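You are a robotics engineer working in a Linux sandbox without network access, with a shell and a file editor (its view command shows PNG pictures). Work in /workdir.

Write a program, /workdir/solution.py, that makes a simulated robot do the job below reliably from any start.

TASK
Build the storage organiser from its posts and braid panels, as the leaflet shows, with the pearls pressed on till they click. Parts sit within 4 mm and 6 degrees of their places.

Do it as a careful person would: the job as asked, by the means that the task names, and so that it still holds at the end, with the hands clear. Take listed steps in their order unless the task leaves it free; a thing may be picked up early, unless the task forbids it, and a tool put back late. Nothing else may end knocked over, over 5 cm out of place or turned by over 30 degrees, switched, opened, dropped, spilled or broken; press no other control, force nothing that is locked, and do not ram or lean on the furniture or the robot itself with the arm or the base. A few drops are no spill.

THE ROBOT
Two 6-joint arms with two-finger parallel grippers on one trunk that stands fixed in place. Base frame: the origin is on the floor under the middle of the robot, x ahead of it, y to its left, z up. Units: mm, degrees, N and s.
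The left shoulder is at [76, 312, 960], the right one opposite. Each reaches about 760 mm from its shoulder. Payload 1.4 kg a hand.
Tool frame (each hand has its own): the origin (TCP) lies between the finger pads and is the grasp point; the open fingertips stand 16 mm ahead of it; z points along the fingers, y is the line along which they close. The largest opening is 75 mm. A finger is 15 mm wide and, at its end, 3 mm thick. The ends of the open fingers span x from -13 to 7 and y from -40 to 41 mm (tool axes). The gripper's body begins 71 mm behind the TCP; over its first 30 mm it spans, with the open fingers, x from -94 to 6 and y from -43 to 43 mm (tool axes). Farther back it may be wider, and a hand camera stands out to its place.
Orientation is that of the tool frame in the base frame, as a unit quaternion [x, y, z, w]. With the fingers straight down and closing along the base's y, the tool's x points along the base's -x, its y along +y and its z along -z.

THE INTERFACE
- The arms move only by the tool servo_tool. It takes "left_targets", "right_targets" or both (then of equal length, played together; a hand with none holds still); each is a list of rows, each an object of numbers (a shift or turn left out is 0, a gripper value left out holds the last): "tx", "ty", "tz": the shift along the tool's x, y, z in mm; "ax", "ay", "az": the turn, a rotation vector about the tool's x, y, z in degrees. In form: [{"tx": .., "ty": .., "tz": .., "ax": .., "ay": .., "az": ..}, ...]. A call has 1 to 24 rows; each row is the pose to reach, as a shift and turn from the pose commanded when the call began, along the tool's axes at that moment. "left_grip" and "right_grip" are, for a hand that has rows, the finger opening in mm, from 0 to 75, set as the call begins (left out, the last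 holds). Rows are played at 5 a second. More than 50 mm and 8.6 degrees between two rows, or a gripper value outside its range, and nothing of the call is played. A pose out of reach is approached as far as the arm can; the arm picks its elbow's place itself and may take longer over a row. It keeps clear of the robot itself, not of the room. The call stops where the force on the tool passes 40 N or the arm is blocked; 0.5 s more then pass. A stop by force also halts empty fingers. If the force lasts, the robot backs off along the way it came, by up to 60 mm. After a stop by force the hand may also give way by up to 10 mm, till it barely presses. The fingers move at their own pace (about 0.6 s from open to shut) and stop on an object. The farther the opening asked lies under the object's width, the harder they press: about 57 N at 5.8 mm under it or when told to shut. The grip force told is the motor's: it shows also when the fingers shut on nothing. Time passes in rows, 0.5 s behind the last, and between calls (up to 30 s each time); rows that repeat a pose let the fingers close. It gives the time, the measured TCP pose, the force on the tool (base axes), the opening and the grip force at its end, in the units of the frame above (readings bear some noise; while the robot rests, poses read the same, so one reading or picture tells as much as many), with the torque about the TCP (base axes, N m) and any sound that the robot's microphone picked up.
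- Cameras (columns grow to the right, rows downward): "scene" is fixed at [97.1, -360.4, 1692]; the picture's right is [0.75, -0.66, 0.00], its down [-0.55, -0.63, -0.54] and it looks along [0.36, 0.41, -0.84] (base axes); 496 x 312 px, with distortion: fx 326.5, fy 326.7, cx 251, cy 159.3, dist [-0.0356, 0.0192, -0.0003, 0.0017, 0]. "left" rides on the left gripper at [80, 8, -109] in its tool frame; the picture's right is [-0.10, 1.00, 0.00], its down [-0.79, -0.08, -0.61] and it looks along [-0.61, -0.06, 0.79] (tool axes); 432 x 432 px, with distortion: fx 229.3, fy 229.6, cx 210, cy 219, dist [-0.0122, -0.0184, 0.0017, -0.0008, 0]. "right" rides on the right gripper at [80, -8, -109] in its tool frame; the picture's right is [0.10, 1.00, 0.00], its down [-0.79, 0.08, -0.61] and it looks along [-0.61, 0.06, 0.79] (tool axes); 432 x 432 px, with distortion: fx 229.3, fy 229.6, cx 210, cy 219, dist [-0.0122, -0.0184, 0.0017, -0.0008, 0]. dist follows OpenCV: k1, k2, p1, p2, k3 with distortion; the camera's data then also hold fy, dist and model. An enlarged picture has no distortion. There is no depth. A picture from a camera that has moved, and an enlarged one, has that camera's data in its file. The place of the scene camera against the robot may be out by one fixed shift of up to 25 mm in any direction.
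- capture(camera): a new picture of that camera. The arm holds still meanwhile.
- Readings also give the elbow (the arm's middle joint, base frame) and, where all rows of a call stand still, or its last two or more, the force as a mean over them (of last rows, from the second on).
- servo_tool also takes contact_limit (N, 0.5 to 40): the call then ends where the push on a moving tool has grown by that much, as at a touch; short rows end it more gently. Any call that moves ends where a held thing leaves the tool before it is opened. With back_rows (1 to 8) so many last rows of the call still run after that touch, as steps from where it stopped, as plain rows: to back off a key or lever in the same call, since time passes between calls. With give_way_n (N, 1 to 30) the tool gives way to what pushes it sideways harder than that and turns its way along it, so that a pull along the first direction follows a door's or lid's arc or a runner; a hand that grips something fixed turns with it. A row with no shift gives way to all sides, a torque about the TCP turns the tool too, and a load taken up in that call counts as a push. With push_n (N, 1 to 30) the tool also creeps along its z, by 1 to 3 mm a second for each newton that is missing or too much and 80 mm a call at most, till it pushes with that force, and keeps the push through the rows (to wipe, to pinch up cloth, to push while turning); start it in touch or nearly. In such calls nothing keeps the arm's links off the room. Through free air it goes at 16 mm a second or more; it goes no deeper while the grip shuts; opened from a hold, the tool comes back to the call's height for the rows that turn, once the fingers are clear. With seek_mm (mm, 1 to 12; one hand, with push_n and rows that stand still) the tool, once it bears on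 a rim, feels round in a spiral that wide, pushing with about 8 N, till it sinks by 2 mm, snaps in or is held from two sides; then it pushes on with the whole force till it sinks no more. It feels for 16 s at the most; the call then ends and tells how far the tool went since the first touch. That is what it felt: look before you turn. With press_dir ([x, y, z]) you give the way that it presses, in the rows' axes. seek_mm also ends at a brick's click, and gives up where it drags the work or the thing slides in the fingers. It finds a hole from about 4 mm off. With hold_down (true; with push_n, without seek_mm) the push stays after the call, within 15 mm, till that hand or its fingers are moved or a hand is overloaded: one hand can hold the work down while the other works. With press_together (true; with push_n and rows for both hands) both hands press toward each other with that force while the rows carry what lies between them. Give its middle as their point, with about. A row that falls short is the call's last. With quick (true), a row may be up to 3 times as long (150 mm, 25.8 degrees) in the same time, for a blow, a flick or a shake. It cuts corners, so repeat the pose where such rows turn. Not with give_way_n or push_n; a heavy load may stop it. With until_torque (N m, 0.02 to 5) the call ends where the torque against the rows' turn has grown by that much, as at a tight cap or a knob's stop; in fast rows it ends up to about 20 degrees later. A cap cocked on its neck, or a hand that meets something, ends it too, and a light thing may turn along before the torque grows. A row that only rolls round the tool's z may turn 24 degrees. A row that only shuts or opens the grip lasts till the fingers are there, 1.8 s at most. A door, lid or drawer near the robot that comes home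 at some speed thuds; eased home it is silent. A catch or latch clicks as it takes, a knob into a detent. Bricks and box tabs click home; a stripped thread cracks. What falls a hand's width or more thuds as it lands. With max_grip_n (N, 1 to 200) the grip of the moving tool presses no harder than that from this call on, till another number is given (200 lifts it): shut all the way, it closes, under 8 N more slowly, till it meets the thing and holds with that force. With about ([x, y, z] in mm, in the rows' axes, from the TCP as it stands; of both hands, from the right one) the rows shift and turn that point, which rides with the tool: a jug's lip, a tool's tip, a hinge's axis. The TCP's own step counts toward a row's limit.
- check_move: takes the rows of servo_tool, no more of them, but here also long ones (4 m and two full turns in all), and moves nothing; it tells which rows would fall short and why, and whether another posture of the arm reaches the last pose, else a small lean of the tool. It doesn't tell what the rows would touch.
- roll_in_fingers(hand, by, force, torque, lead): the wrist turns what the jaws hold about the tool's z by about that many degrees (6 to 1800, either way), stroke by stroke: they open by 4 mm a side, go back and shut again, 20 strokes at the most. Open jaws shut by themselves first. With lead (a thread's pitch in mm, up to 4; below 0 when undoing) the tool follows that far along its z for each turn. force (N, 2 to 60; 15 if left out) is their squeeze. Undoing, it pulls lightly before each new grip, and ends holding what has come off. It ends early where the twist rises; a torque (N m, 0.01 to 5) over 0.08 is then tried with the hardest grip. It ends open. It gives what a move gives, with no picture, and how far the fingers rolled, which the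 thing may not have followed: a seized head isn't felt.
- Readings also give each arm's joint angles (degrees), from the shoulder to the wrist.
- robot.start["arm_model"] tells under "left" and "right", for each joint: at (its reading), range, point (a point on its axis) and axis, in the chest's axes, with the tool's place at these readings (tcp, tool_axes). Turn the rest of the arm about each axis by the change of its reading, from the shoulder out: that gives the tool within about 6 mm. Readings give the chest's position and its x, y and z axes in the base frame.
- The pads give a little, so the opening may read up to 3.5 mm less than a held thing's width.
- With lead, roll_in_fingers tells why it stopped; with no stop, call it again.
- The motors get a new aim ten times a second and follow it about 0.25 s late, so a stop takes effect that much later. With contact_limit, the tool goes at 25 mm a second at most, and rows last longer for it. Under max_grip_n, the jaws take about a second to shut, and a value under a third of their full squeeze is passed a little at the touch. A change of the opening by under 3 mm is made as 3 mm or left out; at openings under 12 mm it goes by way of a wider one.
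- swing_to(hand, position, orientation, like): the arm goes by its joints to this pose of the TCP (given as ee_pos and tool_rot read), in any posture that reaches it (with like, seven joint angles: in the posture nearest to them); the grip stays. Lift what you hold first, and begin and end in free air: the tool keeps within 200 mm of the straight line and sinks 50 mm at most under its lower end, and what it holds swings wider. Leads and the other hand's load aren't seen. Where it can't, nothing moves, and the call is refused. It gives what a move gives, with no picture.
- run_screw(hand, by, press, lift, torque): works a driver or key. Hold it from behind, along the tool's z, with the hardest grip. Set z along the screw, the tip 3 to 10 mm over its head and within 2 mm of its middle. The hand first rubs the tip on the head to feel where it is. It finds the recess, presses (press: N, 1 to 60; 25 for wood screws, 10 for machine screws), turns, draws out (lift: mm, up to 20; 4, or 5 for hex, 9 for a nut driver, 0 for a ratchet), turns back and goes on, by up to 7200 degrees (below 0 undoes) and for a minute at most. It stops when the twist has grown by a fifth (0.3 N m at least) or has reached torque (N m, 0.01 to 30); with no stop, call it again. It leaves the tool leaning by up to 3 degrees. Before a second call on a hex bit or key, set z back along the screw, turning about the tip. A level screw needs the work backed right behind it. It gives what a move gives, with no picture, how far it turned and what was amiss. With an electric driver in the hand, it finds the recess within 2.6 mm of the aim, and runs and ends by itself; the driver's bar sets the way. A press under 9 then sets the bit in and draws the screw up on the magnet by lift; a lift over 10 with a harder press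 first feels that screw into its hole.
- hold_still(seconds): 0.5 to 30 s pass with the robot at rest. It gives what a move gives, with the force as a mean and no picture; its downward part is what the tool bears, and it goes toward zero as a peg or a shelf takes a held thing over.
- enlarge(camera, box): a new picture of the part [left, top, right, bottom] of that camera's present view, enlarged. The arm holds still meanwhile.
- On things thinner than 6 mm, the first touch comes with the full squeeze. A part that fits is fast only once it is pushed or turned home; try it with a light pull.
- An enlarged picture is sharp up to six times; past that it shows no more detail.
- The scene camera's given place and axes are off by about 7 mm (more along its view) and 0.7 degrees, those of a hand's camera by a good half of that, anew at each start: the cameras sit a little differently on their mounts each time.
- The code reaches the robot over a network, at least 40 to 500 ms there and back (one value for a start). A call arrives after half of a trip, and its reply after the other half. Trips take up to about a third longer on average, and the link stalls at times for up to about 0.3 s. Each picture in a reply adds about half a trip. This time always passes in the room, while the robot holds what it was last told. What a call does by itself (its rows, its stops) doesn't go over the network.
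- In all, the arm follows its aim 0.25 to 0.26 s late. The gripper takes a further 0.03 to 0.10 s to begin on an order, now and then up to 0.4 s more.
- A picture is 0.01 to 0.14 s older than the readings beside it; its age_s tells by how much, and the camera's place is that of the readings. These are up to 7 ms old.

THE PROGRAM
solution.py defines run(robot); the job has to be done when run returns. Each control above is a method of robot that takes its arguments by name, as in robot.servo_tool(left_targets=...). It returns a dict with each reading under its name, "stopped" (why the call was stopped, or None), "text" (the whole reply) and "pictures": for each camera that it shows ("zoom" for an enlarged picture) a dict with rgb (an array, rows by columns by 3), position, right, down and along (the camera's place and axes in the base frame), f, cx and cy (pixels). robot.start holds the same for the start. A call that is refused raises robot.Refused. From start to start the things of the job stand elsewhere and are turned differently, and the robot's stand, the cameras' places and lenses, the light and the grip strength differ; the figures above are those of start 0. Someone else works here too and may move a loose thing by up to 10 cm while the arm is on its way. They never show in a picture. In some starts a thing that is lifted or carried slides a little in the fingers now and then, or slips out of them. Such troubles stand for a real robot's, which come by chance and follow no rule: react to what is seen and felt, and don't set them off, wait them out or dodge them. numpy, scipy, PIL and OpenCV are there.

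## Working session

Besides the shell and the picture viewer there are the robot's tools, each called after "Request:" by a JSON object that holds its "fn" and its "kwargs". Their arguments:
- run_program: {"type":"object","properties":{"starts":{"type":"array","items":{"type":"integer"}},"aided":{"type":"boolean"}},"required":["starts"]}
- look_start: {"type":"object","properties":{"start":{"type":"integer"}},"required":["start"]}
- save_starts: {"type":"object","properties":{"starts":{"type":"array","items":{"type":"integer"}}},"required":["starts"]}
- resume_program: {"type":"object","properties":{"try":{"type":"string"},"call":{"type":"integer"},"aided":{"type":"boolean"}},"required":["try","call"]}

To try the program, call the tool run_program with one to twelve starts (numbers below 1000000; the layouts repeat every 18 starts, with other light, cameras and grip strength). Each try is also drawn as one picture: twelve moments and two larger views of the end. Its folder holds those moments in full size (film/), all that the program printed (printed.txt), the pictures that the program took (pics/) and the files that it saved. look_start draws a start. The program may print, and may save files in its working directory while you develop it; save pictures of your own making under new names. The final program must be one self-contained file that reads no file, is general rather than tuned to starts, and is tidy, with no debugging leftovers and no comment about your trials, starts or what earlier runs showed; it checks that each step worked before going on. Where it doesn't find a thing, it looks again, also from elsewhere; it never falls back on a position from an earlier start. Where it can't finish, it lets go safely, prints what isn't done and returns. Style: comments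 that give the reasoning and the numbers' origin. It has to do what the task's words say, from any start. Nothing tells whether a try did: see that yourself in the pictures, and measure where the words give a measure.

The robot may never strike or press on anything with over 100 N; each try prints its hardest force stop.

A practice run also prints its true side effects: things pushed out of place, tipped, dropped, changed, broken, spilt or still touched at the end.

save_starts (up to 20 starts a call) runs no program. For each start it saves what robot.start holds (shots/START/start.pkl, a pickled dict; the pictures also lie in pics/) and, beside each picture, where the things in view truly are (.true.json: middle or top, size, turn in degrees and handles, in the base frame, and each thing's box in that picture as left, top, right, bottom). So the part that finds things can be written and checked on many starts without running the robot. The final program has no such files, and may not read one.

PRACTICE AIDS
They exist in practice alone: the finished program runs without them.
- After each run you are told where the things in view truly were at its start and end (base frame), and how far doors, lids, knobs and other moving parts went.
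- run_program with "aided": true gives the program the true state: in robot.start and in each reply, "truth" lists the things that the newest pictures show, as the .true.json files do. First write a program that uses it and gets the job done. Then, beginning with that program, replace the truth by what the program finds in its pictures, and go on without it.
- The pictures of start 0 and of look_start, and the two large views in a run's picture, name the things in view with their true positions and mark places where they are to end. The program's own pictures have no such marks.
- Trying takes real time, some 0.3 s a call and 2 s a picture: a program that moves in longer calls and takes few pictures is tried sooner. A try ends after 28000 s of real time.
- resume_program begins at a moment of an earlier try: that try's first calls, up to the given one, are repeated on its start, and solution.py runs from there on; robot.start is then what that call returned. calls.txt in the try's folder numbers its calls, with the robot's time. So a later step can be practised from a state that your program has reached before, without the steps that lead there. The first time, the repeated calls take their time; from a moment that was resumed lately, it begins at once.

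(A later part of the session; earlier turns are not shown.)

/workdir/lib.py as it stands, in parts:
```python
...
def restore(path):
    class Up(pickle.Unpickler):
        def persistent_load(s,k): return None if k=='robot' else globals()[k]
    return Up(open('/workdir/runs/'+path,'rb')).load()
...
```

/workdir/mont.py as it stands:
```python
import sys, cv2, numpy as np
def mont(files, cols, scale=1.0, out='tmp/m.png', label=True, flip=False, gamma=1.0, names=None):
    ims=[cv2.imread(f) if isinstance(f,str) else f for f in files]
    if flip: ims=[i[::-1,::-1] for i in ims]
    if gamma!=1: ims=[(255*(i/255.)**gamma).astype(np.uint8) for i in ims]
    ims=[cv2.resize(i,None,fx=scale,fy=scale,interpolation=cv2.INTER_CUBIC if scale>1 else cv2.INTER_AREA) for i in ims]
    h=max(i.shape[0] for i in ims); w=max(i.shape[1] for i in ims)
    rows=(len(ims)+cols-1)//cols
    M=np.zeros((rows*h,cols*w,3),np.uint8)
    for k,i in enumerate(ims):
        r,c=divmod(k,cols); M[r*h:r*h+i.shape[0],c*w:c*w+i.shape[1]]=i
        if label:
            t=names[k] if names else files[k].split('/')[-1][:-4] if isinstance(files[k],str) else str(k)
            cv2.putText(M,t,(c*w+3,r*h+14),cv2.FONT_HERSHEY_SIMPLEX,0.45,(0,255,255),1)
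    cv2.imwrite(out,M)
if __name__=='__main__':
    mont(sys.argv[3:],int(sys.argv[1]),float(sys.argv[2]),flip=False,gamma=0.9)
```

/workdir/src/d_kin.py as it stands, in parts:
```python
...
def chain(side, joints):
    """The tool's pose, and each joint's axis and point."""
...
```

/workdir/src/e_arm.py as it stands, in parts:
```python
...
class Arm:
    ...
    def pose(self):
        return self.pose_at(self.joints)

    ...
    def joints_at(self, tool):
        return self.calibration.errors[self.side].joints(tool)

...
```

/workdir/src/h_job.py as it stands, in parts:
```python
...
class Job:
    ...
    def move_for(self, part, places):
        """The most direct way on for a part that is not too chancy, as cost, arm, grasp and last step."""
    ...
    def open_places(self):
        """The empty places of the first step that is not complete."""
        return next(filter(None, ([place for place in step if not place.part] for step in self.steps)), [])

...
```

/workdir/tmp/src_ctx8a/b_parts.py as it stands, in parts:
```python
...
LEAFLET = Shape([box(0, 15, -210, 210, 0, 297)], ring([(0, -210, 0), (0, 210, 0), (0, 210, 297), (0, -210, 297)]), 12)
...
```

Request:
{"fn": "run_program", "kwargs": {"starts": [19,20,21,23,24,28,29,30,31,32,34,35]}}

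```text
start 19: the program ran to its end; ended at 1154 s after 649 calls; force stops 0; side effects: none; picture: runs/030_start19/film.png
truly, at the start (base frame, mm): organiser base middle [500.0, 100.0, 757.0], turned -90.0 degrees; corner post middle [635.0, 345.0, 783.0], turned 62.0 degrees; corner post middle [329.0, 387.0, 792.0], turned -52.0 degrees; dark post middle [660.0, 395.0, 779.0], turned 23.0 degrees; dark post middle [369.0, 255.0, 788.0], turned -157.0 degrees; corner post middle [395.0, 417.0, 792.0], turned -24.0 degrees; corner post middle [355.0, 477.0, 792.0], turned 177.0 degrees; braid panel middle [580.0, -110.0, 780.0], turned -90.0 degrees; braid panel middle [515.0, -235.0, 780.0], turned -90.0 degrees; braid panel middle [450.0, -110.0, 780.0], turned -90.0 degrees; braid panel middle [385.0, -235.0, 780.0], turned -90.0 degrees; braid panel middle [450.0, -235.0, 780.0], turned -90.0 degrees; braid panel middle [515.0, -110.0, 780.0], turned -90.0 degrees; handle divider middle [580.0, -235.0, 803.0], turned -90.0 degrees; pearl finial middle [317.0, 319.0, 761.0], turned 75.0 degrees; pearl finial middle [657.0, 438.0, 752.0], turned 155.0 degrees
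truly, at the end (base frame, mm): organiser base middle [362.0, 76.0, 757.0], turned -89.0 degrees; corner post middle [414.0, -23.0, 796.0], turned 2.0 degrees; corner post middle [310.0, 175.0, 796.0], turned -179.0 degrees; dark post middle [312.0, 75.0, 792.0], turned 1.0 degrees; dark post middle [412.0, 76.0, 792.0], turned -179.0 degrees; corner post middle [411.0, 177.0, 796.0], turned -87.0 degrees; corner post middle [314.0, -25.0, 796.0], turned 91.0 degrees; braid panel middle [313.0, 24.0, 796.0], turned -89.0 degrees; braid panel middle [311.0, 124.0, 796.0], turned 91.0 degrees; braid panel middle [413.0, 27.0, 796.0], turned -89.0 degrees; braid panel middle [411.0, 126.0, 796.0], turned -89.0 degrees; braid panel middle [360.0, 175.0, 796.0], turned -179.0 degrees; braid panel middle [364.0, -25.0, 796.0], turned -179.0 degrees; handle divider middle [362.0, 75.0, 819.0], turned -179.0 degrees; pearl finial middle [411.0, 177.0, 846.0], turned 2.0 degrees; pearl finial middle [414.0, -23.0, 846.0], turned 1.0 degrees
done; setbacks 0 649 151

start 20: the program ran to its end; ended at 1439 s after 758 calls; force stops 0; side effects: none; picture: runs/030_start20/film.png
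truly, at the start (base frame, mm): organiser base middle [550.0, 0.0, 757.0], turned -90.0 degrees; corner post middle [495.0, 336.0, 792.0], turned -43.0 degrees; corner post middle [598.0, 406.0, 792.0], turned -11.0 degrees; dark post middle [489.0, 159.0, 788.0], turned -137.0 degrees; dark post middle [392.0, 205.0, 788.0], turned -178.0 degrees; corner post middle [474.0, 235.0, 792.0], turned -45.0 degrees; corner post middle [353.0, 165.0, 792.0], turned -109.0 degrees; braid panel middle [630.0, -210.0, 780.0], turned -90.0 degrees; braid panel middle [565.0, -335.0, 780.0], turned -90.0 degrees; braid panel middle [500.0, -210.0, 780.0], turned -90.0 degrees; braid panel middle [435.0, -335.0, 780.0], turned -90.0 degrees; braid panel middle [500.0, -335.0, 780.0], turned -90.0 degrees; braid panel middle [565.0, -210.0, 780.0], turned -90.0 degrees; handle divider middle [630.0, -335.0, 803.0], turned -90.0 degrees; pearl finial middle [358.0, 303.0, 761.0], turned -14.0 degrees; pearl finial middle [400.0, 289.0, 761.0], turned 8.0 degrees
truly, at the end (base frame, mm): organiser base middle [412.0, 0.0, 757.0], turned -89.0 degrees; corner post middle [363.0, -100.0, 796.0], turned -89.0 degrees; corner post middle [461.0, 101.0, 796.0], turned -89.0 degrees; dark post middle [362.0, 0.0, 792.0], turned 90.0 degrees; dark post middle [462.0, 1.0, 792.0], turned -180.0 degrees; corner post middle [361.0, 100.0, 796.0], turned -89.0 degrees; corner post middle [463.0, -99.0, 796.0], turned 90.0 degrees; braid panel middle [362.0, -49.0, 796.0], turned -90.0 degrees; braid panel middle [362.0, 49.0, 796.0], turned 91.0 degrees; braid panel middle [463.0, -49.0, 796.0], turned 91.0 degrees; braid panel middle [462.0, 50.0, 796.0], turned 92.0 degrees; braid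 panel middle [410.0, 101.0, 796.0], turned 2.0 degrees; braid panel middle [413.0, -100.0, 796.0], turned 1.0 degrees; handle divider middle [413.0, 0.0, 819.0], turned 0.0 degrees; pearl finial middle [361.0, 100.0, 846.0], turned -119.0 degrees; pearl finial middle [363.0, -100.0, 846.0], turned -163.0 degrees
done; setbacks 3 758 161

start 21: the program ran to its end; ended at 1136 s after 494 calls; force stops 0; side effects: none; picture: runs/030_start21/film.png
truly, at the start (base frame, mm): organiser base middle [550.0, 100.0, 757.0], turned -90.0 degrees; corner post middle [699.0, 406.0, 783.0], turned -164.0 degrees; corner post middle [542.0, 481.0, 792.0], turned 158.0 degrees; dark post middle [378.0, 310.0, 788.0], turned -105.0 degrees; dark post middle [454.0, 321.0, 788.0], turned -81.0 degrees; corner post middle [405.0, 503.0, 792.0], turned -71.0 degrees; corner post middle [505.0, 359.0, 792.0], turned 12.0 degrees; braid panel middle [630.0, -110.0, 780.0], turned -90.0 degrees; braid panel middle [565.0, -235.0, 780.0], turned -90.0 degrees; braid panel middle [500.0, -110.0, 780.0], turned -90.0 degrees; braid panel middle [435.0, -235.0, 780.0], turned -90.0 degrees; braid panel middle [500.0, -235.0, 780.0], turned -90.0 degrees; braid panel middle [565.0, -110.0, 780.0], turned -90.0 degrees; handle divider middle [630.0, -235.0, 803.0], turned -90.0 degrees; pearl finial middle [412.0, 455.0, 761.0], turned 151.0 degrees; pearl finial middle [465.0, 484.0, 761.0], turned -101.0 degrees
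truly, at the end (base frame, mm): organiser base middle [418.0, 75.0, 757.0], turned -89.0 degrees; corner post middle [469.0, -25.0, 796.0], turned 179.0 degrees; corner post middle [467.0, 175.0, 796.0], turned 90.0 degrees; dark post middle [468.0, 75.0, 792.0], turned -180.0 degrees; dark post middle [368.0, 75.0, 792.0], turned -89.0 degrees; corner post middle [367.0, 174.0, 796.0], turned -90.0 degrees; corner post middle [369.0, -26.0, 796.0], turned 1.0 degrees; braid panel middle [369.0, 25.0, 796.0], turned -91.0 degrees; braid panel middle [368.0, 124.0, 796.0], turned -90.0 degrees; braid panel middle [467.0, 126.0, 796.0], turned -90.0 degrees; braid panel middle [468.0, 25.0, 796.0], turned 91.0 degrees; braid panel middle [425.0, -64.0, 762.0], turned 176.0 degrees; braid panel middle [418.0, 175.0, 796.0], turned 1.0 degrees; handle divider middle [629.0, -235.0, 803.0], turned -90.0 degrees; pearl finial middle [411.0, 456.0, 761.0], turned 151.0 degrees; pearl finial middle [464.0, 485.0, 761.0], turned -101.0 degrees
STUCK no grasp takes the green panel on 489 2 11

start 23: the program ran to its end; ended at 1234 s after 653 calls; force stops 0; side effects: none; picture: runs/030_start23/film.png
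truly, at the start (base frame, mm): organiser base middle [501.0, 96.0, 757.0], turned -91.0 degrees; corner post middle [504.0, 480.0, 792.0], turned -71.0 degrees; corner post middle [452.0, 492.0, 792.0], turned 157.0 degrees; dark post middle [373.0, 196.0, 788.0], turned -47.0 degrees; dark post middle [397.0, 322.0, 788.0], turned -132.0 degrees; corner post middle [355.0, 461.0, 792.0], turned -41.0 degrees; corner post middle [329.0, 200.0, 792.0], turned -152.0 degrees; braid panel middle [579.0, -115.0, 780.0], turned -91.0 degrees; braid panel middle [513.0, -239.0, 780.0], turned -91.0 degrees; braid panel middle [449.0, -113.0, 780.0], turned -91.0 degrees; braid panel middle [383.0, -238.0, 780.0], turned -91.0 degrees; braid panel middle [448.0, -238.0, 780.0], turned -91.0 degrees; braid panel middle [514.0, -114.0, 780.0], turned -91.0 degrees; handle divider middle [578.0, -240.0, 803.0], turned -91.0 degrees; pearl finial middle [566.0, 491.0, 761.0], turned -86.0 degrees; pearl finial middle [656.0, 480.0, 752.0], turned 146.0 degrees
truly, at the end (base frame, mm): organiser base middle [371.0, 70.0, 757.0], turned -90.0 degrees; corner post middle [420.0, -30.0, 796.0], turned -90.0 degrees; corner post middle [320.0, -30.0, 796.0], turned -1.0 degrees; dark post middle [321.0, 70.0, 792.0], turned -91.0 degrees; dark post middle [421.0, 70.0, 792.0], turned 180.0 degrees; corner post middle [322.0, 171.0, 796.0], turned 180.0 degrees; corner post middle [422.0, 170.0, 796.0], turned 91.0 degrees; braid panel middle [320.0, 20.0, 796.0], turned -91.0 degrees; braid panel middle [321.0, 120.0, 796.0], turned 89.0 degrees; braid panel middle [420.0, 20.0, 796.0], turned -90.0 degrees; braid panel middle [422.0, 119.0, 796.0], turned 90.0 degrees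; braid panel middle [372.0, 170.0, 796.0], turned 179.0 degrees; braid panel middle [370.0, -31.0, 796.0], turned 180.0 degrees; handle divider middle [371.0, 69.0, 819.0], turned 179.0 degrees; pearl finial middle [422.0, 170.0, 846.0], turned -59.0 degrees; pearl finial middle [420.0, -30.0, 846.0], turned 145.0 degrees
done; setbacks 0 653 147

start 24: the program ran to its end; ended at 1451 s after 703 calls; force stops 0; side effects: none; picture: runs/030_start24/film.png
truly, at the start (base frame, mm): organiser base middle [550.0, 50.0, 757.0], turned -90.0 degrees; corner post middle [468.0, 302.0, 792.0], turned 130.0 degrees; corner post middle [379.0, 415.0, 792.0], turned -33.0 degrees; dark post middle [490.0, 206.0, 788.0], turned 12.0 degrees; dark post middle [590.0, 443.0, 788.0], turned -85.0 degrees; corner post middle [679.0, 304.0, 783.0], turned 10.0 degrees; corner post middle [360.0, 262.0, 792.0], turned 86.0 degrees; braid panel middle [630.0, -160.0, 780.0], turned -90.0 degrees; braid panel middle [565.0, -285.0, 780.0], turned -90.0 degrees; braid panel middle [500.0, -160.0, 780.0], turned -90.0 degrees; braid panel middle [435.0, -285.0, 780.0], turned -90.0 degrees; braid panel middle [500.0, -285.0, 780.0], turned -90.0 degrees; braid panel middle [565.0, -160.0, 780.0], turned -90.0 degrees; handle divider middle [630.0, -285.0, 803.0], turned -90.0 degrees; pearl finial middle [349.0, 182.0, 761.0], turned -17.0 degrees; pearl finial middle [426.0, 317.0, 761.0], turned 95.0 degrees
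truly, at the end (base frame, mm): organiser base middle [417.0, 41.0, 757.0], turned -90.0 degrees; corner post middle [466.0, 141.0, 796.0], turned 91.0 degrees; corner post middle [368.0, -60.0, 796.0], turned -90.0 degrees; dark post middle [467.0, 41.0, 792.0], turned 1.0 degrees; dark post middle [367.0, 40.0, 792.0], turned -89.0 degrees; corner post middle [468.0, -59.0, 796.0], turned 1.0 degrees; corner post middle [367.0, 141.0, 796.0], turned 90.0 degrees; braid panel middle [368.0, -10.0, 796.0], turned -90.0 degrees; braid panel middle [366.0, 89.0, 796.0], turned 90.0 degrees; braid panel middle [466.0, 91.0, 796.0], turned -89.0 degrees; braid panel middle [468.0, -9.0, 796.0], turned 91.0 degrees; braid panel middle [416.0, 140.0, 796.0], turned -180.0 degrees; braid panel middle [418.0, -60.0, 796.0], turned -180.0 degrees; handle divider middle [418.0, 40.0, 819.0], turned 180.0 degrees; pearl finial middle [466.0, 141.0, 846.0], turned 112.0 degrees; pearl finial middle [367.0, 141.0, 846.0], turned -1.0 degrees
done; setbacks 1 703 175

start 28: the program ran to its end; ended at 1313 s after 679 calls; force stops 0; side effects: none; picture: runs/030_start28/film.png
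truly, at the start (base frame, mm): organiser base middle [450.0, -50.0, 757.0], turned -90.0 degrees; corner post middle [360.0, 225.0, 792.0], turned 103.0 degrees; corner post middle [584.0, 263.0, 783.0], turned 73.0 degrees; dark post middle [508.0, 334.0, 788.0], turned 102.0 degrees; dark post middle [323.0, 326.0, 788.0], turned 103.0 degrees; corner post middle [417.0, 359.0, 792.0], turned -85.0 degrees; corner post middle [262.0, 218.0, 792.0], turned 28.0 degrees; braid panel middle [530.0, -260.0, 780.0], turned -90.0 degrees; braid panel middle [465.0, -385.0, 780.0], turned -90.0 degrees; braid panel middle [400.0, -260.0, 780.0], turned -90.0 degrees; braid panel middle [335.0, -385.0, 780.0], turned -90.0 degrees; braid panel middle [400.0, -385.0, 780.0], turned -90.0 degrees; braid panel middle [465.0, -260.0, 780.0], turned -90.0 degrees; handle divider middle [530.0, -385.0, 803.0], turned -90.0 degrees; pearl finial middle [309.0, -1.0, 761.0], turned -131.0 degrees; pearl finial middle [262.0, 159.0, 761.0], turned -165.0 degrees
truly, at the end (base frame, mm): organiser base middle [366.0, -17.0, 757.0], turned -92.0 degrees; corner post middle [320.0, 85.0, 796.0], turned -3.0 degrees; corner post middle [420.0, 81.0, 796.0], turned 0.0 degrees; dark post middle [316.0, -15.0, 792.0], turned 88.0 degrees; dark post middle [416.0, -19.0, 792.0], turned -92.0 degrees; corner post middle [312.0, -115.0, 796.0], turned 178.0 degrees; corner post middle [412.0, -119.0, 796.0], turned -2.0 degrees; braid panel middle [314.0, -65.0, 796.0], turned 87.0 degrees; braid panel middle [317.0, 34.0, 796.0], turned 88.0 degrees; braid panel middle [413.0, -70.0, 796.0], turned 88.0 degrees; braid panel middle [417.0, 30.0, 796.0], turned 87.0 degrees; braid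 panel middle [369.0, 82.0, 796.0], turned -3.0 degrees; braid panel middle [361.0, -118.0, 796.0], turned -3.0 degrees; handle divider middle [366.0, -18.0, 819.0], turned -2.0 degrees; pearl finial middle [412.0, -119.0, 846.0], turned 110.0 degrees; pearl finial middle [312.0, -115.0, 846.0], turned -91.0 degrees
done; setbacks 0 679 140

start 29: the program ran to its end; ended at 1228 s after 731 calls; force stops 0; side effects: none; picture: runs/030_start29/film.png
truly, at the start (base frame, mm): organiser base middle [500.0, 100.0, 757.0], turned -90.0 degrees; corner post middle [339.0, 322.0, 792.0], turned -47.0 degrees; corner post middle [340.0, 270.0, 792.0], turned -177.0 degrees; dark post middle [382.0, 228.0, 788.0], turned -64.0 degrees; dark post middle [655.0, 399.0, 779.0], turned 112.0 degrees; corner post middle [328.0, 388.0, 792.0], turned 82.0 degrees; corner post middle [580.0, 457.0, 792.0], turned 19.0 degrees; braid panel middle [580.0, -110.0, 780.0], turned -90.0 degrees; braid panel middle [515.0, -235.0, 780.0], turned -90.0 degrees; braid panel middle [450.0, -110.0, 780.0], turned -90.0 degrees; braid panel middle [385.0, -235.0, 780.0], turned -90.0 degrees; braid panel middle [450.0, -235.0, 780.0], turned -90.0 degrees; braid panel middle [515.0, -110.0, 780.0], turned -90.0 degrees; handle divider middle [580.0, -235.0, 803.0], turned -90.0 degrees; pearl finial middle [339.0, 227.0, 761.0], turned 144.0 degrees; pearl finial middle [406.0, 285.0, 761.0], turned 47.0 degrees
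truly, at the end (base frame, mm): organiser base middle [371.0, 77.0, 757.0], turned -90.0 degrees; corner post middle [321.0, 177.0, 796.0], turned 180.0 degrees; corner post middle [321.0, -23.0, 796.0], turned 0.0 degrees; dark post middle [321.0, 77.0, 792.0], turned -90.0 degrees; dark post middle [421.0, 76.0, 792.0], turned 90.0 degrees; corner post middle [421.0, 177.0, 796.0], turned 0.0 degrees; corner post middle [421.0, -23.0, 796.0], turned 1.0 degrees; braid panel middle [320.0, 26.0, 796.0], turned -90.0 degrees; braid panel middle [322.0, 126.0, 796.0], turned 90.0 degrees; braid panel middle [421.0, 26.0, 796.0], turned -89.0 degrees; braid panel middle [422.0, 126.0, 796.0], turned -90.0 degrees; braid panel middle [371.0, -23.0, 796.0], turned -1.0 degrees; braid panel middle [371.0, 177.0, 796.0], turned -180.0 degrees; handle divider middle [371.0, 76.0, 819.0], turned -180.0 degrees; pearl finial middle [321.0, -23.0, 846.0], turned -15.0 degrees; pearl finial middle [321.0, 177.0, 846.0], turned 24.0 degrees
done; setbacks 3 731 178

start 30: the program ran to its end; ended at 1434 s after 839 calls; force stops 1, the hardest at 40 N; side effects: og pearl on the floor; picture: runs/030_start30/film.png
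truly, at the start (base frame, mm): organiser base middle [500.0, 50.0, 757.0], turned -90.0 degrees; corner post middle [448.0, 244.0, 792.0], turned 61.0 degrees; corner post middle [662.0, 355.0, 783.0], turned -102.0 degrees; dark post middle [318.0, 127.0, 788.0], turned -78.0 degrees; dark post middle [582.0, 450.0, 788.0], turned -173.0 degrees; corner post middle [437.0, 348.0, 792.0], turned 12.0 degrees; corner post middle [425.0, 430.0, 792.0], turned -178.0 degrees; braid panel middle [580.0, -160.0, 780.0], turned -90.0 degrees; braid panel middle [515.0, -285.0, 780.0], turned -90.0 degrees; braid panel middle [450.0, -160.0, 780.0], turned -90.0 degrees; braid panel middle [385.0, -285.0, 780.0], turned -90.0 degrees; braid panel middle [450.0, -285.0, 780.0], turned -90.0 degrees; braid panel middle [515.0, -160.0, 780.0], turned -90.0 degrees; handle divider middle [580.0, -285.0, 803.0], turned -90.0 degrees; pearl finial middle [372.0, 370.0, 761.0], turned -35.0 degrees; pearl finial middle [371.0, 158.0, 761.0], turned 80.0 degrees
truly, at the end (base frame, mm): organiser base middle [379.0, 29.0, 757.0], turned -88.0 degrees; corner post middle [425.0, 131.0, 796.0], turned 2.0 degrees; corner post middle [432.0, -69.0, 796.0], turned -178.0 degrees; dark post middle [328.0, 27.0, 792.0], turned -88.0 degrees; dark post middle [428.0, 31.0, 792.0], turned -178.0 degrees; corner post middle [332.0, -72.0, 796.0], turned -178.0 degrees; braid panel middle [330.0, -22.0, 796.0], turned -88.0 degrees; braid panel middle [326.0, 77.0, 796.0], turned 91.0 degrees; braid panel middle [426.0, 80.0, 796.0], turned -88.0 degrees; braid panel middle [430.0, -20.0, 796.0], turned 92.0 degrees; braid panel middle [374.0, 129.0, 796.0], turned -178.0 degrees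; braid panel middle [383.0, -71.0, 796.0], turned -178.0 degrees; handle divider middle [378.0, 29.0, 819.0], turned -178.0 degrees; pearl finial middle [332.0, -72.0, 846.0], turned 35.0 degrees; pearl finial middle [425.0, 131.0, 846.0], turned -130.0 degrees; pearl finial middle [149.0, 322.0, 12.0], turned -177.0 degrees
STUCK not to be found: pearl 838 6 15

start 31: the program ran to its end; ended at 1302 s after 718 calls; force stops 0; side effects: none; picture: runs/030_start31/film.png
truly, at the start (base frame, mm): organiser base middle [500.0, 50.0, 757.0], turned -90.0 degrees; corner post middle [531.0, 446.0, 792.0], turned 150.0 degrees; corner post middle [358.0, 446.0, 792.0], turned -16.0 degrees; dark post middle [326.0, 228.0, 788.0], turned -106.0 degrees; dark post middle [336.0, 127.0, 788.0], turned 113.0 degrees; corner post middle [427.0, 250.0, 792.0], turned 126.0 degrees; corner post middle [635.0, 348.0, 783.0], turned 28.0 degrees; braid panel middle [580.0, -160.0, 780.0], turned -90.0 degrees; braid panel middle [515.0, -285.0, 780.0], turned -90.0 degrees; braid panel middle [450.0, -160.0, 780.0], turned -90.0 degrees; braid panel middle [385.0, -285.0, 780.0], turned -90.0 degrees; braid panel middle [450.0, -285.0, 780.0], turned -90.0 degrees; braid panel middle [515.0, -160.0, 780.0], turned -90.0 degrees; handle divider middle [580.0, -285.0, 803.0], turned -90.0 degrees; pearl finial middle [267.0, 105.0, 755.0], turned 66.0 degrees; pearl finial middle [343.0, 347.0, 761.0], turned -55.0 degrees
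truly, at the end (base frame, mm): organiser base middle [372.0, 23.0, 757.0], turned -88.0 degrees; corner post middle [418.0, 125.0, 796.0], turned 93.0 degrees; corner post middle [318.0, 121.0, 796.0], turned -178.0 degrees; dark post middle [421.0, 25.0, 792.0], turned -178.0 degrees; dark post middle [322.0, 21.0, 792.0], turned 92.0 degrees; corner post middle [326.0, -79.0, 796.0], turned 2.0 degrees; corner post middle [426.0, -74.0, 796.0], turned 3.0 degrees; braid panel middle [323.0, -29.0, 796.0], turned -88.0 degrees; braid panel middle [319.0, 70.0, 796.0], turned 92.0 degrees; braid panel middle [423.0, -25.0, 796.0], turned -88.0 degrees; braid panel middle [420.0, 75.0, 796.0], turned 92.0 degrees; braid panel middle [367.0, 123.0, 796.0], turned 2.0 degrees; braid panel middle [375.0, -77.0, 796.0], turned -178.0 degrees; handle divider middle [371.0, 23.0, 819.0], turned 3.0 degrees; pearl finial middle [418.0, 125.0, 846.0], turned 109.0 degrees; pearl finial middle [326.0, -79.0, 846.0], turned 92.0 degrees
done; setbacks 1 718 164

start 32: the program ran to its end; ended at 1453 s after 836 calls; force stops 2, the hardest at 44 N; side effects: none; picture: runs/030_start32/film.png
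truly, at the start (base frame, mm): organiser base middle [500.0, -50.0, 757.0], turned -90.0 degrees; corner post middle [314.0, 201.0, 792.0], turned 127.0 degrees; corner post middle [630.0, 262.0, 783.0], turned -23.0 degrees; dark post middle [534.0, 313.0, 788.0], turned 122.0 degrees; dark post middle [606.0, -6.0, 788.0], turned 98.0 degrees; corner post middle [381.0, 180.0, 792.0], turned 37.0 degrees; corner post middle [346.0, 110.0, 792.0], turned 65.0 degrees; braid panel middle [580.0, -260.0, 780.0], turned -90.0 degrees; braid panel middle [515.0, -385.0, 780.0], turned -90.0 degrees; braid panel middle [450.0, -260.0, 780.0], turned -90.0 degrees; braid panel middle [385.0, -385.0, 780.0], turned -90.0 degrees; braid panel middle [450.0, -385.0, 780.0], turned -90.0 degrees; braid panel middle [515.0, -260.0, 780.0], turned -90.0 degrees; handle divider middle [580.0, -385.0, 803.0], turned -90.0 degrees; pearl finial middle [328.0, 317.0, 761.0], turned -154.0 degrees; pearl finial middle [496.0, 356.0, 761.0], turned 94.0 degrees
truly, at the end (base frame, mm): organiser base middle [379.0, -22.0, 757.0], turned -88.0 degrees; corner post middle [333.0, -124.0, 796.0], turned 2.0 degrees; corner post middle [432.0, -121.0, 796.0], turned -88.0 degrees; dark post middle [429.0, -21.0, 792.0], turned 92.0 degrees; dark post middle [329.0, -24.0, 792.0], turned 92.0 degrees; corner post middle [427.0, 79.0, 796.0], turned 2.0 degrees; corner post middle [326.0, 76.0, 796.0], turned 2.0 degrees; braid panel middle [330.0, -73.0, 796.0], turned -88.0 degrees; braid panel middle [328.0, 27.0, 796.0], turned 92.0 degrees; braid panel middle [430.0, -70.0, 796.0], turned 92.0 degrees; braid panel middle [428.0, 30.0, 796.0], turned 91.0 degrees; braid panel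 middle [376.0, 77.0, 796.0], turned 1.0 degrees; braid panel middle [382.0, -123.0, 796.0], turned 2.0 degrees; handle divider middle [379.0, -23.0, 819.0], turned -179.0 degrees; pearl finial middle [333.0, -124.0, 846.0], turned -85.0 degrees; pearl finial middle [326.0, 76.0, 846.0], turned -65.0 degrees
done; setbacks 3 836 198

start 34: the program ran to its end; ended at 1346 s after 749 calls; force stops 0; side effects: none; picture: runs/030_start34/film.png
truly, at the start (base frame, mm): organiser base middle [500.0, 50.0, 757.0], turned -90.0 degrees; corner post middle [570.0, 420.0, 792.0], turned 162.0 degrees; corner post middle [450.0, 209.0, 792.0], turned -127.0 degrees; dark post middle [675.0, 341.0, 779.0], turned -21.0 degrees; dark post middle [306.0, 360.0, 788.0], turned 148.0 degrees; corner post middle [340.0, 408.0, 792.0], turned -42.0 degrees; corner post middle [425.0, 396.0, 792.0], turned -33.0 degrees; braid panel middle [580.0, -160.0, 780.0], turned -90.0 degrees; braid panel middle [515.0, -285.0, 780.0], turned -90.0 degrees; braid panel middle [450.0, -160.0, 780.0], turned -90.0 degrees; braid panel middle [385.0, -285.0, 780.0], turned -90.0 degrees; braid panel middle [450.0, -285.0, 780.0], turned -90.0 degrees; braid panel middle [515.0, -160.0, 780.0], turned -90.0 degrees; handle divider middle [580.0, -285.0, 803.0], turned -90.0 degrees; pearl finial middle [346.0, 115.0, 761.0], turned 63.0 degrees; pearl finial middle [252.0, 311.0, 752.0], turned 155.0 degrees
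truly, at the end (base frame, mm): organiser base middle [368.0, 27.0, 757.0], turned -88.0 degrees; corner post middle [422.0, -71.0, 796.0], turned 92.0 degrees; corner post middle [414.0, 129.0, 796.0], turned -176.0 degrees; dark post middle [318.0, 25.0, 792.0], turned 2.0 degrees; dark post middle [419.0, 29.0, 792.0], turned 93.0 degrees; corner post middle [315.0, 125.0, 796.0], turned -178.0 degrees; corner post middle [323.0, -75.0, 796.0], turned -178.0 degrees; braid panel middle [320.0, -24.0, 796.0], turned -88.0 degrees; braid panel middle [317.0, 74.0, 796.0], turned 92.0 degrees; braid panel middle [420.0, -20.0, 796.0], turned -87.0 degrees; braid panel middle [417.0, 78.0, 796.0], turned 93.0 degrees; braid panel middle [364.0, 127.0, 796.0], turned -179.0 degrees; braid panel middle [372.0, -74.0, 796.0], turned -178.0 degrees; handle divider middle [368.0, 26.0, 819.0], turned 2.0 degrees; pearl finial middle [323.0, -75.0, 846.0], turned -171.0 degrees; pearl finial middle [422.0, -71.0, 846.0], turned -167.0 degrees
done; setbacks 1 749 157

start 35: the program ran to its end; ended at 1278 s after 705 calls; force stops 0; side effects: none; picture: runs/030_start35/film.png
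truly, at the start (base frame, mm): organiser base middle [500.0, 50.0, 757.0], turned -90.0 degrees; corner post middle [661.0, 290.0, 783.0], turned -12.0 degrees; corner post middle [385.0, 157.0, 792.0], turned -143.0 degrees; dark post middle [379.0, 265.0, 788.0], turned 38.0 degrees; dark post middle [321.0, 362.0, 788.0], turned 12.0 degrees; corner post middle [494.0, 411.0, 792.0], turned -138.0 degrees; corner post middle [316.0, 314.0, 792.0], turned -137.0 degrees; braid panel middle [580.0, -160.0, 780.0], turned -90.0 degrees; braid panel middle [515.0, -285.0, 780.0], turned -90.0 degrees; braid panel middle [450.0, -160.0, 780.0], turned -90.0 degrees; braid panel middle [385.0, -285.0, 780.0], turned -90.0 degrees; braid panel middle [450.0, -285.0, 780.0], turned -90.0 degrees; braid panel middle [515.0, -160.0, 780.0], turned -90.0 degrees; handle divider middle [580.0, -285.0, 803.0], turned -90.0 degrees; pearl finial middle [567.0, 449.0, 761.0], turned 57.0 degrees; pearl finial middle [456.0, 240.0, 761.0], turned -32.0 degrees
truly, at the end (base frame, mm): organiser base middle [368.0, 27.0, 757.0], turned -90.0 degrees; corner post middle [418.0, -73.0, 796.0], turned -90.0 degrees; corner post middle [418.0, 127.0, 796.0], turned 91.0 degrees; dark post middle [318.0, 27.0, 792.0], turned 0.0 degrees; dark post middle [418.0, 27.0, 792.0], turned -180.0 degrees; corner post middle [319.0, -73.0, 796.0], turned 90.0 degrees; corner post middle [318.0, 127.0, 796.0], turned 90.0 degrees; braid panel middle [318.0, -22.0, 796.0], turned -90.0 degrees; braid panel middle [318.0, 76.0, 796.0], turned 90.0 degrees; braid panel middle [418.0, -22.0, 796.0], turned -89.0 degrees; braid panel middle [418.0, 77.0, 796.0], turned 90.0 degrees; braid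 panel middle [367.0, 127.0, 796.0], turned 0.0 degrees; braid panel middle [368.0, -74.0, 796.0], turned -180.0 degrees; handle divider middle [368.0, 26.0, 819.0], turned -180.0 degrees; pearl finial middle [319.0, -73.0, 846.0], turned -14.0 degrees; pearl finial middle [418.0, 127.0, 846.0], turned -124.0 degrees
done; setbacks 1 705 162
```

```bash
cd /workdir; cp -r src tmp/src_run030; for s in 19 20 21 23 24 28 29 30 31 32 34 35; do echo "== $s $(grep END runs/030_start$s/log.txt)"; grep -E "TROUBLE|LOST|STUCK|  ! |gone|rethink|eased" runs/030_start$s/log.txt | grep -v "heard: snap'\]" | cut -c1-170; done
```

```text
== 19 END [] 542 MB
  ! 357 servo_tool ['stopped in row 17 (right hand): the held thing left the tool; the commanded pose is now the measured one']
   357 eased 6.4 [-11.4  -0.2 -17.4   0.    0.2  -0.5] stopped in row 17 (right hand): the held thing left the tool; the commanded pose is now the measured one
   449 eased 6.4 [ -8.8   3.4 -15.3  -0.7   0.8   0.1] None
== 20 END [] 420 MB
  ! 356 servo_tool ['stopped in row 14 (right hand): the held thing left the tool; the commanded pose is now the measured one']
   356 eased 6.1 [-10.4  -1.3 -13.9   0.2   0.1  -0.5] stopped in row 14 (right hand): the held thing left the tool; the commanded pose is now the measured one
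  ! 452 servo_tool ['stopped in row 17 (right hand): the held thing left the tool; the commanded pose is now the measured one']
   452 eased 5.9 [-17.9   3.8 -12.8  -0.5  -0.1   1.6] stopped in row 17 (right hand): the held thing left the tool; the commanded pose is now the measured one
  ! 521 servo_tool ['the left forearm leant on something, up to 25 N']
  ! 522 servo_tool ['the left forearm leant on something, up to 26 N']
  ! 523 servo_tool ['the left forearm leant on something, up to 25 N']
  ! 524 servo_tool ['the left forearm leant on something, up to 25 N']
   524 TROUBLE the fingers did not get the pearl
   537 gone pearl [399.8 291.7 761.1]
   657 TROUBLE the fingers did not get the pearl
   670 gone pearl [440.8 394.5 759.6]
   712 TROUBLE the pearl does not click on
   728 rethink 17.7 press_pearl
== 21 END ['green panel', 'divider', 'pearl', 'pearl', 'pearl', 'pearl'] 538 MB
   371 eased 6.1 [-15.1   1.2 -12.4  -0.2   0.1  -0.1] None
   428 TROUBLE the way is out of the right arm's reach
   444 rethink 51.35 insert_panel
  ! 446 servo_tool ['stopped in row 18 (right hand): the held thing left the tool; the commanded pose is now the measured one']
   446 TROUBLE the right arm did not get there: stopped in row 18 (right hand): the held thing left the tool; the commanded pose is now the measured one
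   447 LOST green panel [439.  -30.6 911.9]
   468 eased 15.0 [ 0.7 -1.8 -8.1  0.8  1.8  0.4] None
STUCK no grasp takes the green panel on
== 23 END [] 519 MB
   358 eased 6.2 [ -8.    0.3 -18.1  -0.1   0.1  -0.4] None
   454 eased 6.0 [ -8.    0.1 -12.1  -0.8   1.1  -3.2] None
== 24 END [] 427 MB
   341 TROUBLE the way is out of the right arm's reach
   357 rethink 40 insert_panel
  ! 445 servo_tool ['stopped in row 13 (right hand): the held thing left the tool; the commanded pose is now the measured one']
   445 eased 5.4 [-17.2  -2.3 -14.6   0.5  -0.3  -0.8] stopped in row 13 (right hand): the held thing left the tool; the commanded pose is now the measured one
  ! 535 servo_tool ['stopped in row 22 (right hand): the held thing left the tool; the commanded pose is now the measured one']
   535 eased 10.5 [-17.2  -1.9 -14.    0.4   0.4  -0.6] stopped in row 22 (right hand): the held thing left the tool; the commanded pose is now the measured one
== 28 END [] 515 MB
== 29 END [] 542 MB
  ! 375 servo_tool ['stopped in row 11 (right hand): the held thing left the tool; the commanded pose is now the measured one']
   375 eased 6.3 [ -6.   -0.1 -13.4   0.2   0.   -0.4] stopped in row 11 (right hand): the held thing left the tool; the commanded pose is now the measured one
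   462 eased 5.9 [ -6.9   0.8 -18.7   0.1   0.1  -0.2] None
   493 TROUBLE the pearl is not where it was
   511 gone pearl [635.  460.5 756.4]
   514 TROUBLE the pearl is not where it was
   528 gone pearl [632.4 462.1 760. ]
   555 TROUBLE the pearl is not where it was
== 30 END ['pearl', 'pearl'] 543 MB
   329 TROUBLE the red panel sticks in its grooves
   345 rethink 60.27 insert_panel
  ! 447 servo_tool ['stopped in row 18 (right hand): the held thing left the tool; the commanded pose is now the measured one']
   447 eased 6.0 [ -9.4   1.1 -14.6  -0.3   0.1  -0.3] stopped in row 18 (right hand): the held thing left the tool; the commanded pose is now the measured one
  ! 516 servo_tool ['stopped in row 6 (right hand): the held thing left the tool; the commanded pose is now the measured one']
   516 TROUBLE the right arm did not get there: stopped in row 6 (right hand): the held thing left the tool; the commanded pose is now the measured one
   517 LOST green panel [ 480.2 -174.9  917.9]
   534 TROUBLE the green panel is not where it was
   550 TROUBLE the green panel is not where it was
   607 eased 6.0 [ -6.7  -2.5 -19.6  -0.2   0.2  -0.3] None
  ! 640 servo_tool ['stopped in row 1 (left hand): the force on the tool passed its limit at 40 N (the readings are from after the stop); the commanded pose is now the me
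   640 TROUBLE the left arm did not get there: stopped in row 1 (left hand): the force on the tool passed its limit at 40 N (the readings are from after the stop); the co
  ! 695 servo_tool ['heard: thud']
   725 TROUBLE the pearl is not where it was
   739 gone pearl [305.9 328.8 761.9]
STUCK not to be found: pearl
== 31 END [] 508 MB
  ! 268 servo_tool ['left hand out of reach, approached as far as the arm can: row 3 (row 3: the arm would meet the other arm; short by 4.0 mm and 4.0 degrees)']
   268 TROUBLE the left arm did not get there: out of reach
   286 rethink 0 insert_post
   428 eased 6.2 [ -7.    0.4 -20.2  -0.1  -0.   -0.3] None
   520 eased 6.2 [ -5.8   1.  -17.9   0.1   0.   -0.2] None
== 32 END [] 534 MB
   479 TROUBLE the fingers did not get the divider
  ! 480 hold_still ['stopped (right hand): the force on the tool passed its limit at 40 N (the readings are from after the stop); the commanded pose is now the measured o
  ! 499 servo_tool ['stopped in row 4 (right hand): the force on the tool passed its limit at 44 N (the readings are from after the stop); the commanded pose is now the m
   499 TROUBLE the right arm did not get there: stopped in row 4 (right hand): the force on the tool passed its limit at 44 N (the readings are from after the stop); the 
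   517 rethink 0 insert_panel
   592 TROUBLE the divider does not go into its grooves
   607 rethink 35 insert_panel
== 34 END [] 537 MB
   388 eased 6.2 [ -9.4   0.5 -18.2  -0.5  -0.2  -0.4] None
   480 eased 6.0 [ -5.9   1.7 -19.2   0.2  -0.1  -0.1] None
   553 TROUBLE the pearl does not click on
   569 rethink 61.28 set_down
== 35 END [] 514 MB
  ! 366 servo_tool ['stopped in row 17 (right hand): the held thing left the tool; the commanded pose is now the measured one']
   366 eased 5.9 [ -9.2   0.2 -15.2  -0.    0.3  -0.3] stopped in row 17 (right hand): the held thing left the tool; the commanded pose is now the measured one
   459 eased 5.9 [ -4.1   0.1 -15.4  -0.8   0.2   0.1] None
   538 TROUBLE the pearl is not where it was
```

```bash
cd /workdir; cat tmp/lg.sh; W=210 tmp/lg.sh 030 20 512 545; echo; W=210 tmp/lg.sh 030 20 648 735
```

```text
#!/bin/bash
# compact log view: lg.sh run start from to
awk -v a=${3:-0} -v b=${4:-99999} '{n=($1=="!")?$2:$1} n+0>=a && n+0<=b && $1!="=="' runs/$1_start$2/log.txt | tr -s ' ' | sed 's/\[ /[/g; s/np.float64//g' | cut -c1-${W:-190}
 514 PLAN pearl [401. 292. 758.] 88 left set_down cost 24 tilt 35 skew 0 [429. 393.]
 520 refind 0.91 88 [-2.8 -1.2 0.1 -0.2 0.2 0. ]
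 ! 521 servo_tool ['the left forearm leant on something, up to 25 N']
 ! 522 servo_tool ['the left forearm leant on something, up to 26 N']
 522 took pearl 0.0 [-4. 17.7 -10.4 -4.4 -2.2 -2.6]
 ! 523 servo_tool ['the left forearm leant on something, up to 25 N']
 ! 524 servo_tool ['the left forearm leant on something, up to 25 N']
 524 TROUBLE the fingers did not get the pearl
 537 gone pearl [399.8 291.7 761.1]
 537 found [('pearl', [430.0, 317.0, 760.0], 87)] []
 537 PLAN pearl [430. 317. 760.] 87 left set_down cost 21 tilt 25 skew 0 [429. 393.]
 539 refind 1.0 97 [-1.3 -0.4 0.9 0.5 0.2 -0. ]
 542 took pearl 22.1 [0.5 -0.5 1.2 0. -0.2 0.2]

 652 refind 0.49 36 [-0. 5.5 -1.4 0.1 -0.1 16.9]
 653 refind 0.78 54 [3.5 10.7 -4.2 -0.1 0.1 -15.8]
 655 took pearl 0.0 [-0.9 0.2 -0.8 -0.1 0.1 -0. ]
 657 TROUBLE the fingers did not get the pearl
 670 gone pearl [440.8 394.5 759.6]
 670 found [('pearl', [421.0, 397.0, 765.0], 0)] []
 670 PLAN pearl [421. 397. 765.] 0 left press_pearl cost 21 tilt 35 skew 0 [50. -100.]
 673 refind 0.98 93 [1.8 2.1 -0.2 0.1 -0.2 -7.1]
 676 took pearl 22.1 [0.4 -1.1 1. 0.2 0.1 -0.3]
 680 inspect 0.82 253 1.00 58 [-2.9 -2.5 -0.4 -0.3 -0.2 -0.5] [1.2 -2.5 -1.1 -0.1 -0.6 0. ]
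 682 inspect 0.90 130 0.98 57 [-1.3 2. 0.1 -0. 0. -0. ] [-0. 0.3 0.2 0.3 0. 0. ]
 683 pearl over [-0.1 0.5 0.1] 13.71
 685 pearl down 5.48 [1.6 -2.1 7.5]
 688 inspect 0.90 133 1.00 58 [-0.3 0.3 -0.2 0. 0. -0. ] [-0. 0.1 0. 0.1 -0.1 -0. ]
 688 pearl over [-0.6 0.3 0.1] 13.04
 690 pearl down 6.09 [2.4 -2.4 6.7]
 693 inspect 0.92 134 1.00 58 [-0. 0.1 -0.1 0. 0. -0. ] [-0. -0. -0. 0. -0. -0.]
 693 pearl over [0. -0.1 0.1] 14.45
 695 pearl down 6.32 [1.9 -2.8 6.1]
 698 inspect 0.90 120 1.00 58 [-0.4 0.5 0. 0. 0. -0. ] [0. 0. 0. -0. -0.1 0. ]
 699 pearl over [0.3 -0.6 0.1] 13.57
 701 pearl down 6.27 [2.8 -3.2 7.8]
 704 inspect 0.90 128 1.00 58 [0.1 -0.2 0.4 -0. -0. -0. ] [0. -0. 0. -0. -0.1 0. ]
 704 pearl over [0.9 0.5 0.1] 12.82
 706 pearl down 5.63 [0.6 -1.6 6. ]
 709 inspect 0.92 134 1.00 58 [0.2 0.2 -0.3 0. 0. 0. ] [0. -0.1 -0. -0. -0. -0. ]
 709 pearl over [-0.9 -0.3 0.1] 15.32
 711 pearl down 6.19 [0.2 -0.9 4.5]
 712 TROUBLE the pearl does not click on
 728 find base 0.7 1874 [3.3 -2.3 -0. -0. -0. 0.2]
 728 found [] []
 728 rethink 17.7 press_pearl
 733 inspect 0.91 251 1.00 57 [0.9 -1. 0.8 -0.2 0.1 0.2] [0.4 -0.9 -0.7 0.1 -0.1 -0. ]
 735 inspect 0.92 164 1.00 58 [0.3 3. -0.4 0. 0. 0.2] [-0.4 1.4 0.9 -0.3 -0.2 0. ]
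```

```bash
cd /workdir; ls runs/030_start20 | grep -vE "^d0" | tr '\n' ' '; grep -E "^ *52[0-4]" runs/030_start20/calls.txt | cut -c1-400; cat > tmp/a.py <<'E'
from lib import *
job=restore('030_start20/state514.pkl')
part=min(job.loose,key=lambda p:np.linalg.norm(p.pose[:2,3]-(401,292)))
c,arm,g,fin=job.move_for(part,job.open_places())
j=arm.joints_at(g.tool); print(c,j,g.tool); t,ax,pts=chain(1,j); print(pts); 
print('right',job.right.pose[:3,3]); print([ (b.shape is LEAFLET,b.pose[:3,3]) for b in job.fixtures[:3]])
E
timeout 200 python3 tmp/a.py
```

```text
calls.txt film film.png find537.pkl find670.pkl log.txt pics printed.txt solution.py state113.pkl state130.pkl state153.pkl state179.pkl state203.pkl state227.pkl state255.pkl state285.pkl state315.pkl state348.pkl state378.pkl state410.pkl state441.pkl state475.pkl state487.pkl state514.pkl state537.pkl state549.pkl state574.pkl state592.pkl state616.pkl state632.pkl state647.pkl state670.pkl state758.pkl state90.pkl 520 961.3 s enlarge
521 963.5 s servo_tool
522 965.6 s servo_tool
523 967.7 s servo_tool
524 969.6 s servo_tool
24.66186982291861 [ 21.82  51.65  96.44  50.23 118.77 -53.69] [[ -0.12   0.99  -0.08 401.43]
 [  0.81   0.15   0.57 288.43]
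 [  0.57   0.    -0.82 768.13]
 [  0.     0.     0.     1.  ]]
[[  60.    300.    960.  ]
 [  78.57  292.57  960.  ]
 [ 270.78  215.61 1123.79]
 [ 438.27  148.55  947.52]
 [ 416.67  157.19  877.27]
 [ 416.67  157.19  877.27]]
right [ 299.1  -400.29 1000.89]
[(False, array([584.36, 252.  , 762.  ])), (False, array([503.37,   2.58, 749.  ])), (True, array([761.1 ,  14.43, 747.83]))]
```

View /workdir/runs/030_start20/film.png

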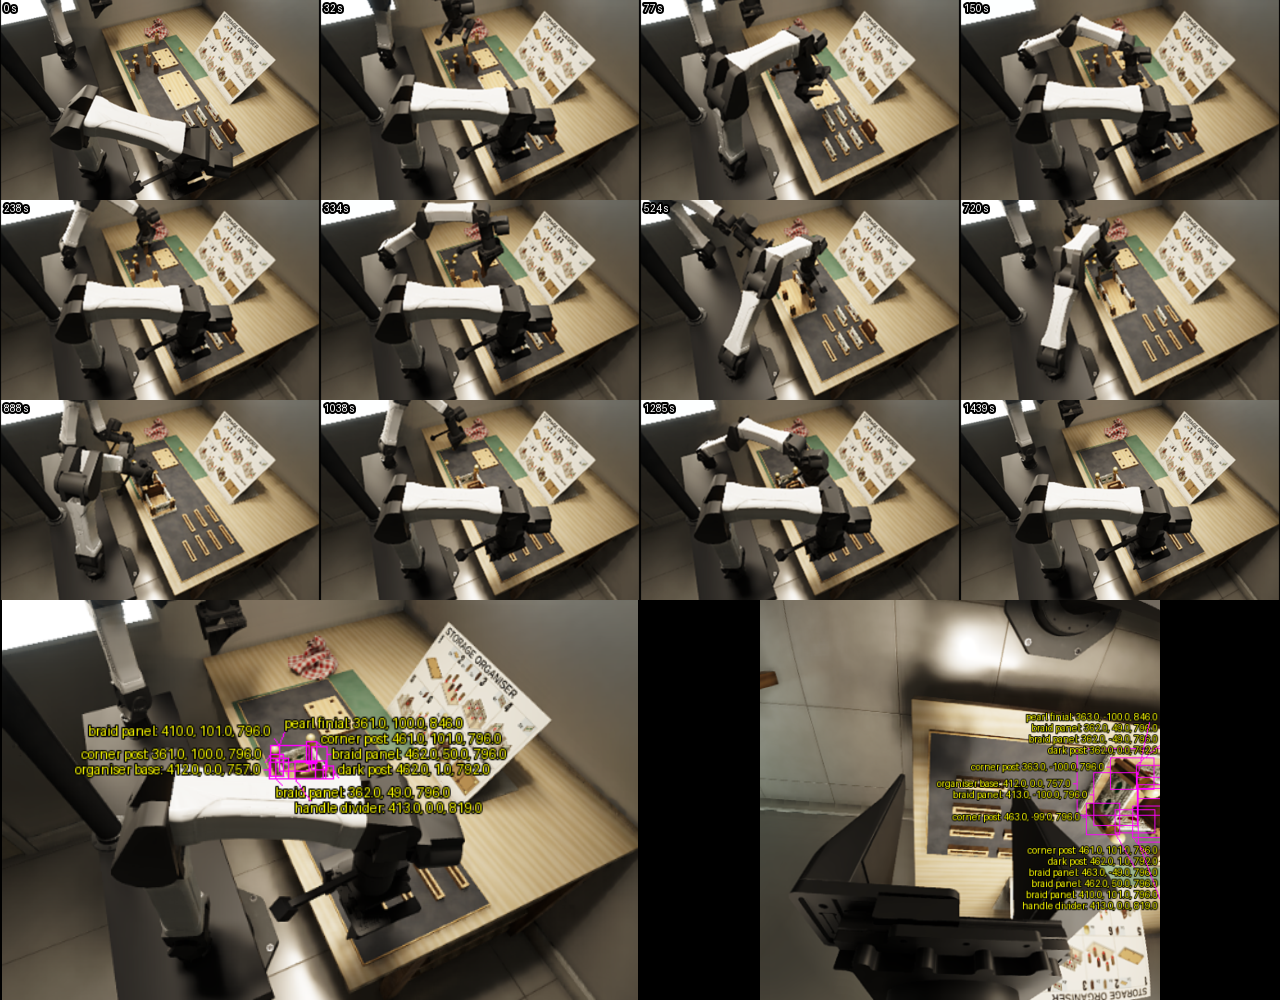

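```bash
cd /workdir; W=200 tmp/lg.sh 030 21 412 492; echo; W=200 tmp/lg.sh 030 24 324 364
```

```text
 417 inspect 0.86 967 0.75 228 [1.4 -1.2 -1. -0. -0.2 0.2] [-0.6 2.2 -0.1 0. 0.6 -0.9]
 428 inspect 0.65 715 0.79 225 [-1.1 0.4 -1.5 -0.1 0.1 -0.5] [0.1 0.3 -0.2 -0.2 -0.2 -0. ]
 428 panel [-10.2 -15.8 -10.2 -15.7] [-2.3 -3.2] [-5.7 -4.7] [-4.1 -3.4]
 428 panel failed [-10.2 -15.8 -10.2 -15.7] [-2.3 -3.2]
 428 TROUBLE the way is out of the right arm's reach
 444 find base 0.77 3345 [1.8 1.1 -0. -0.1 -0.1 0. ]
 444 found [] []
 444 rethink 51.35 insert_panel
 ! 446 servo_tool ['stopped in row 18 (right hand): the held thing left the tool; the commanded pose is now the measured one']
 446 TROUBLE the right arm did not get there: stopped in row 18 (right hand): the held thing left the tool; the commanded pose is now the measured one
 447 LOST green panel [439. -30.6 911.9]
 460 find base 0.69 3111 [-0. -1.1 -0. -0. 0. -0.2]
 460 found [('green panel', [429.0, -64.0, 752.0], 87)] []
 460 PLAN green panel [566. -112. 781.] 3 left insert_panel cost 40 tilt 52 skew 16 [0. 100.]
 465 refind 0.85 167 [0.1 -2. -1.1 0.1 3.4 0.6]
 468 eased 15.0 [0.7 -1.8 -8.1 0.8 1.8 0.4] None
 470 took green panel 8.5 [6.1 1.8 1.2 0.2 0.6 -0.3]
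 477 inspect 0.82 809 0.73 202 [-0. 2.2 -0.4 -0.1 -0.2 0.4] [-2.2 -6.7 1.3 -9.8 2.7 -0.1]
 481 inspect 0.91 873 0.73 194 [-1. 0.5 0.3 0.1 0. 0. ] [-0.2 0.5 0.6 -0.7 1.5 0.1]
 485 inspect 0.89 763 0.72 156 [-0.7 -2. -0.1 0.1 -0. -0.1] [-0.8 -0.2 -0.2 0.2 0.5 0.1]
 485 panel [0.1 0.1 0.1 -0.1] [-2.5 -3.1] [-11.1 -10.5] [-11.6 -10.7]
 486 panel home [-67.4 -67.5] [-5. 0.6 12.6]

 324 inspect 0.92 956 0.82 258 [-0.5 0.9 -1.1 0.2 0.2 -0.1] [-2.2 -4.2 -1.3 -4.8 2.5 -0.1]
 333 inspect 0.70 600 0.70 204 [0.8 0.8 1.4 0. -0. -0.2] [0.3 4.1 -1.6 -0.1 -0.4 0.2]
 341 TROUBLE the way is out of the right arm's reach
 357 find base 0.87 4189 [0.4 -2.2 -0. -0.1 0. 0.1]
 357 found [] []
 357 rethink 40 insert_panel
 363 inspect 0.89 1237 0.71 201 [-1.2 0.7 0.2 0.4 0. 0.1] [0.6 -4.1 2.2 -0.1 -0.3 0.1]
```

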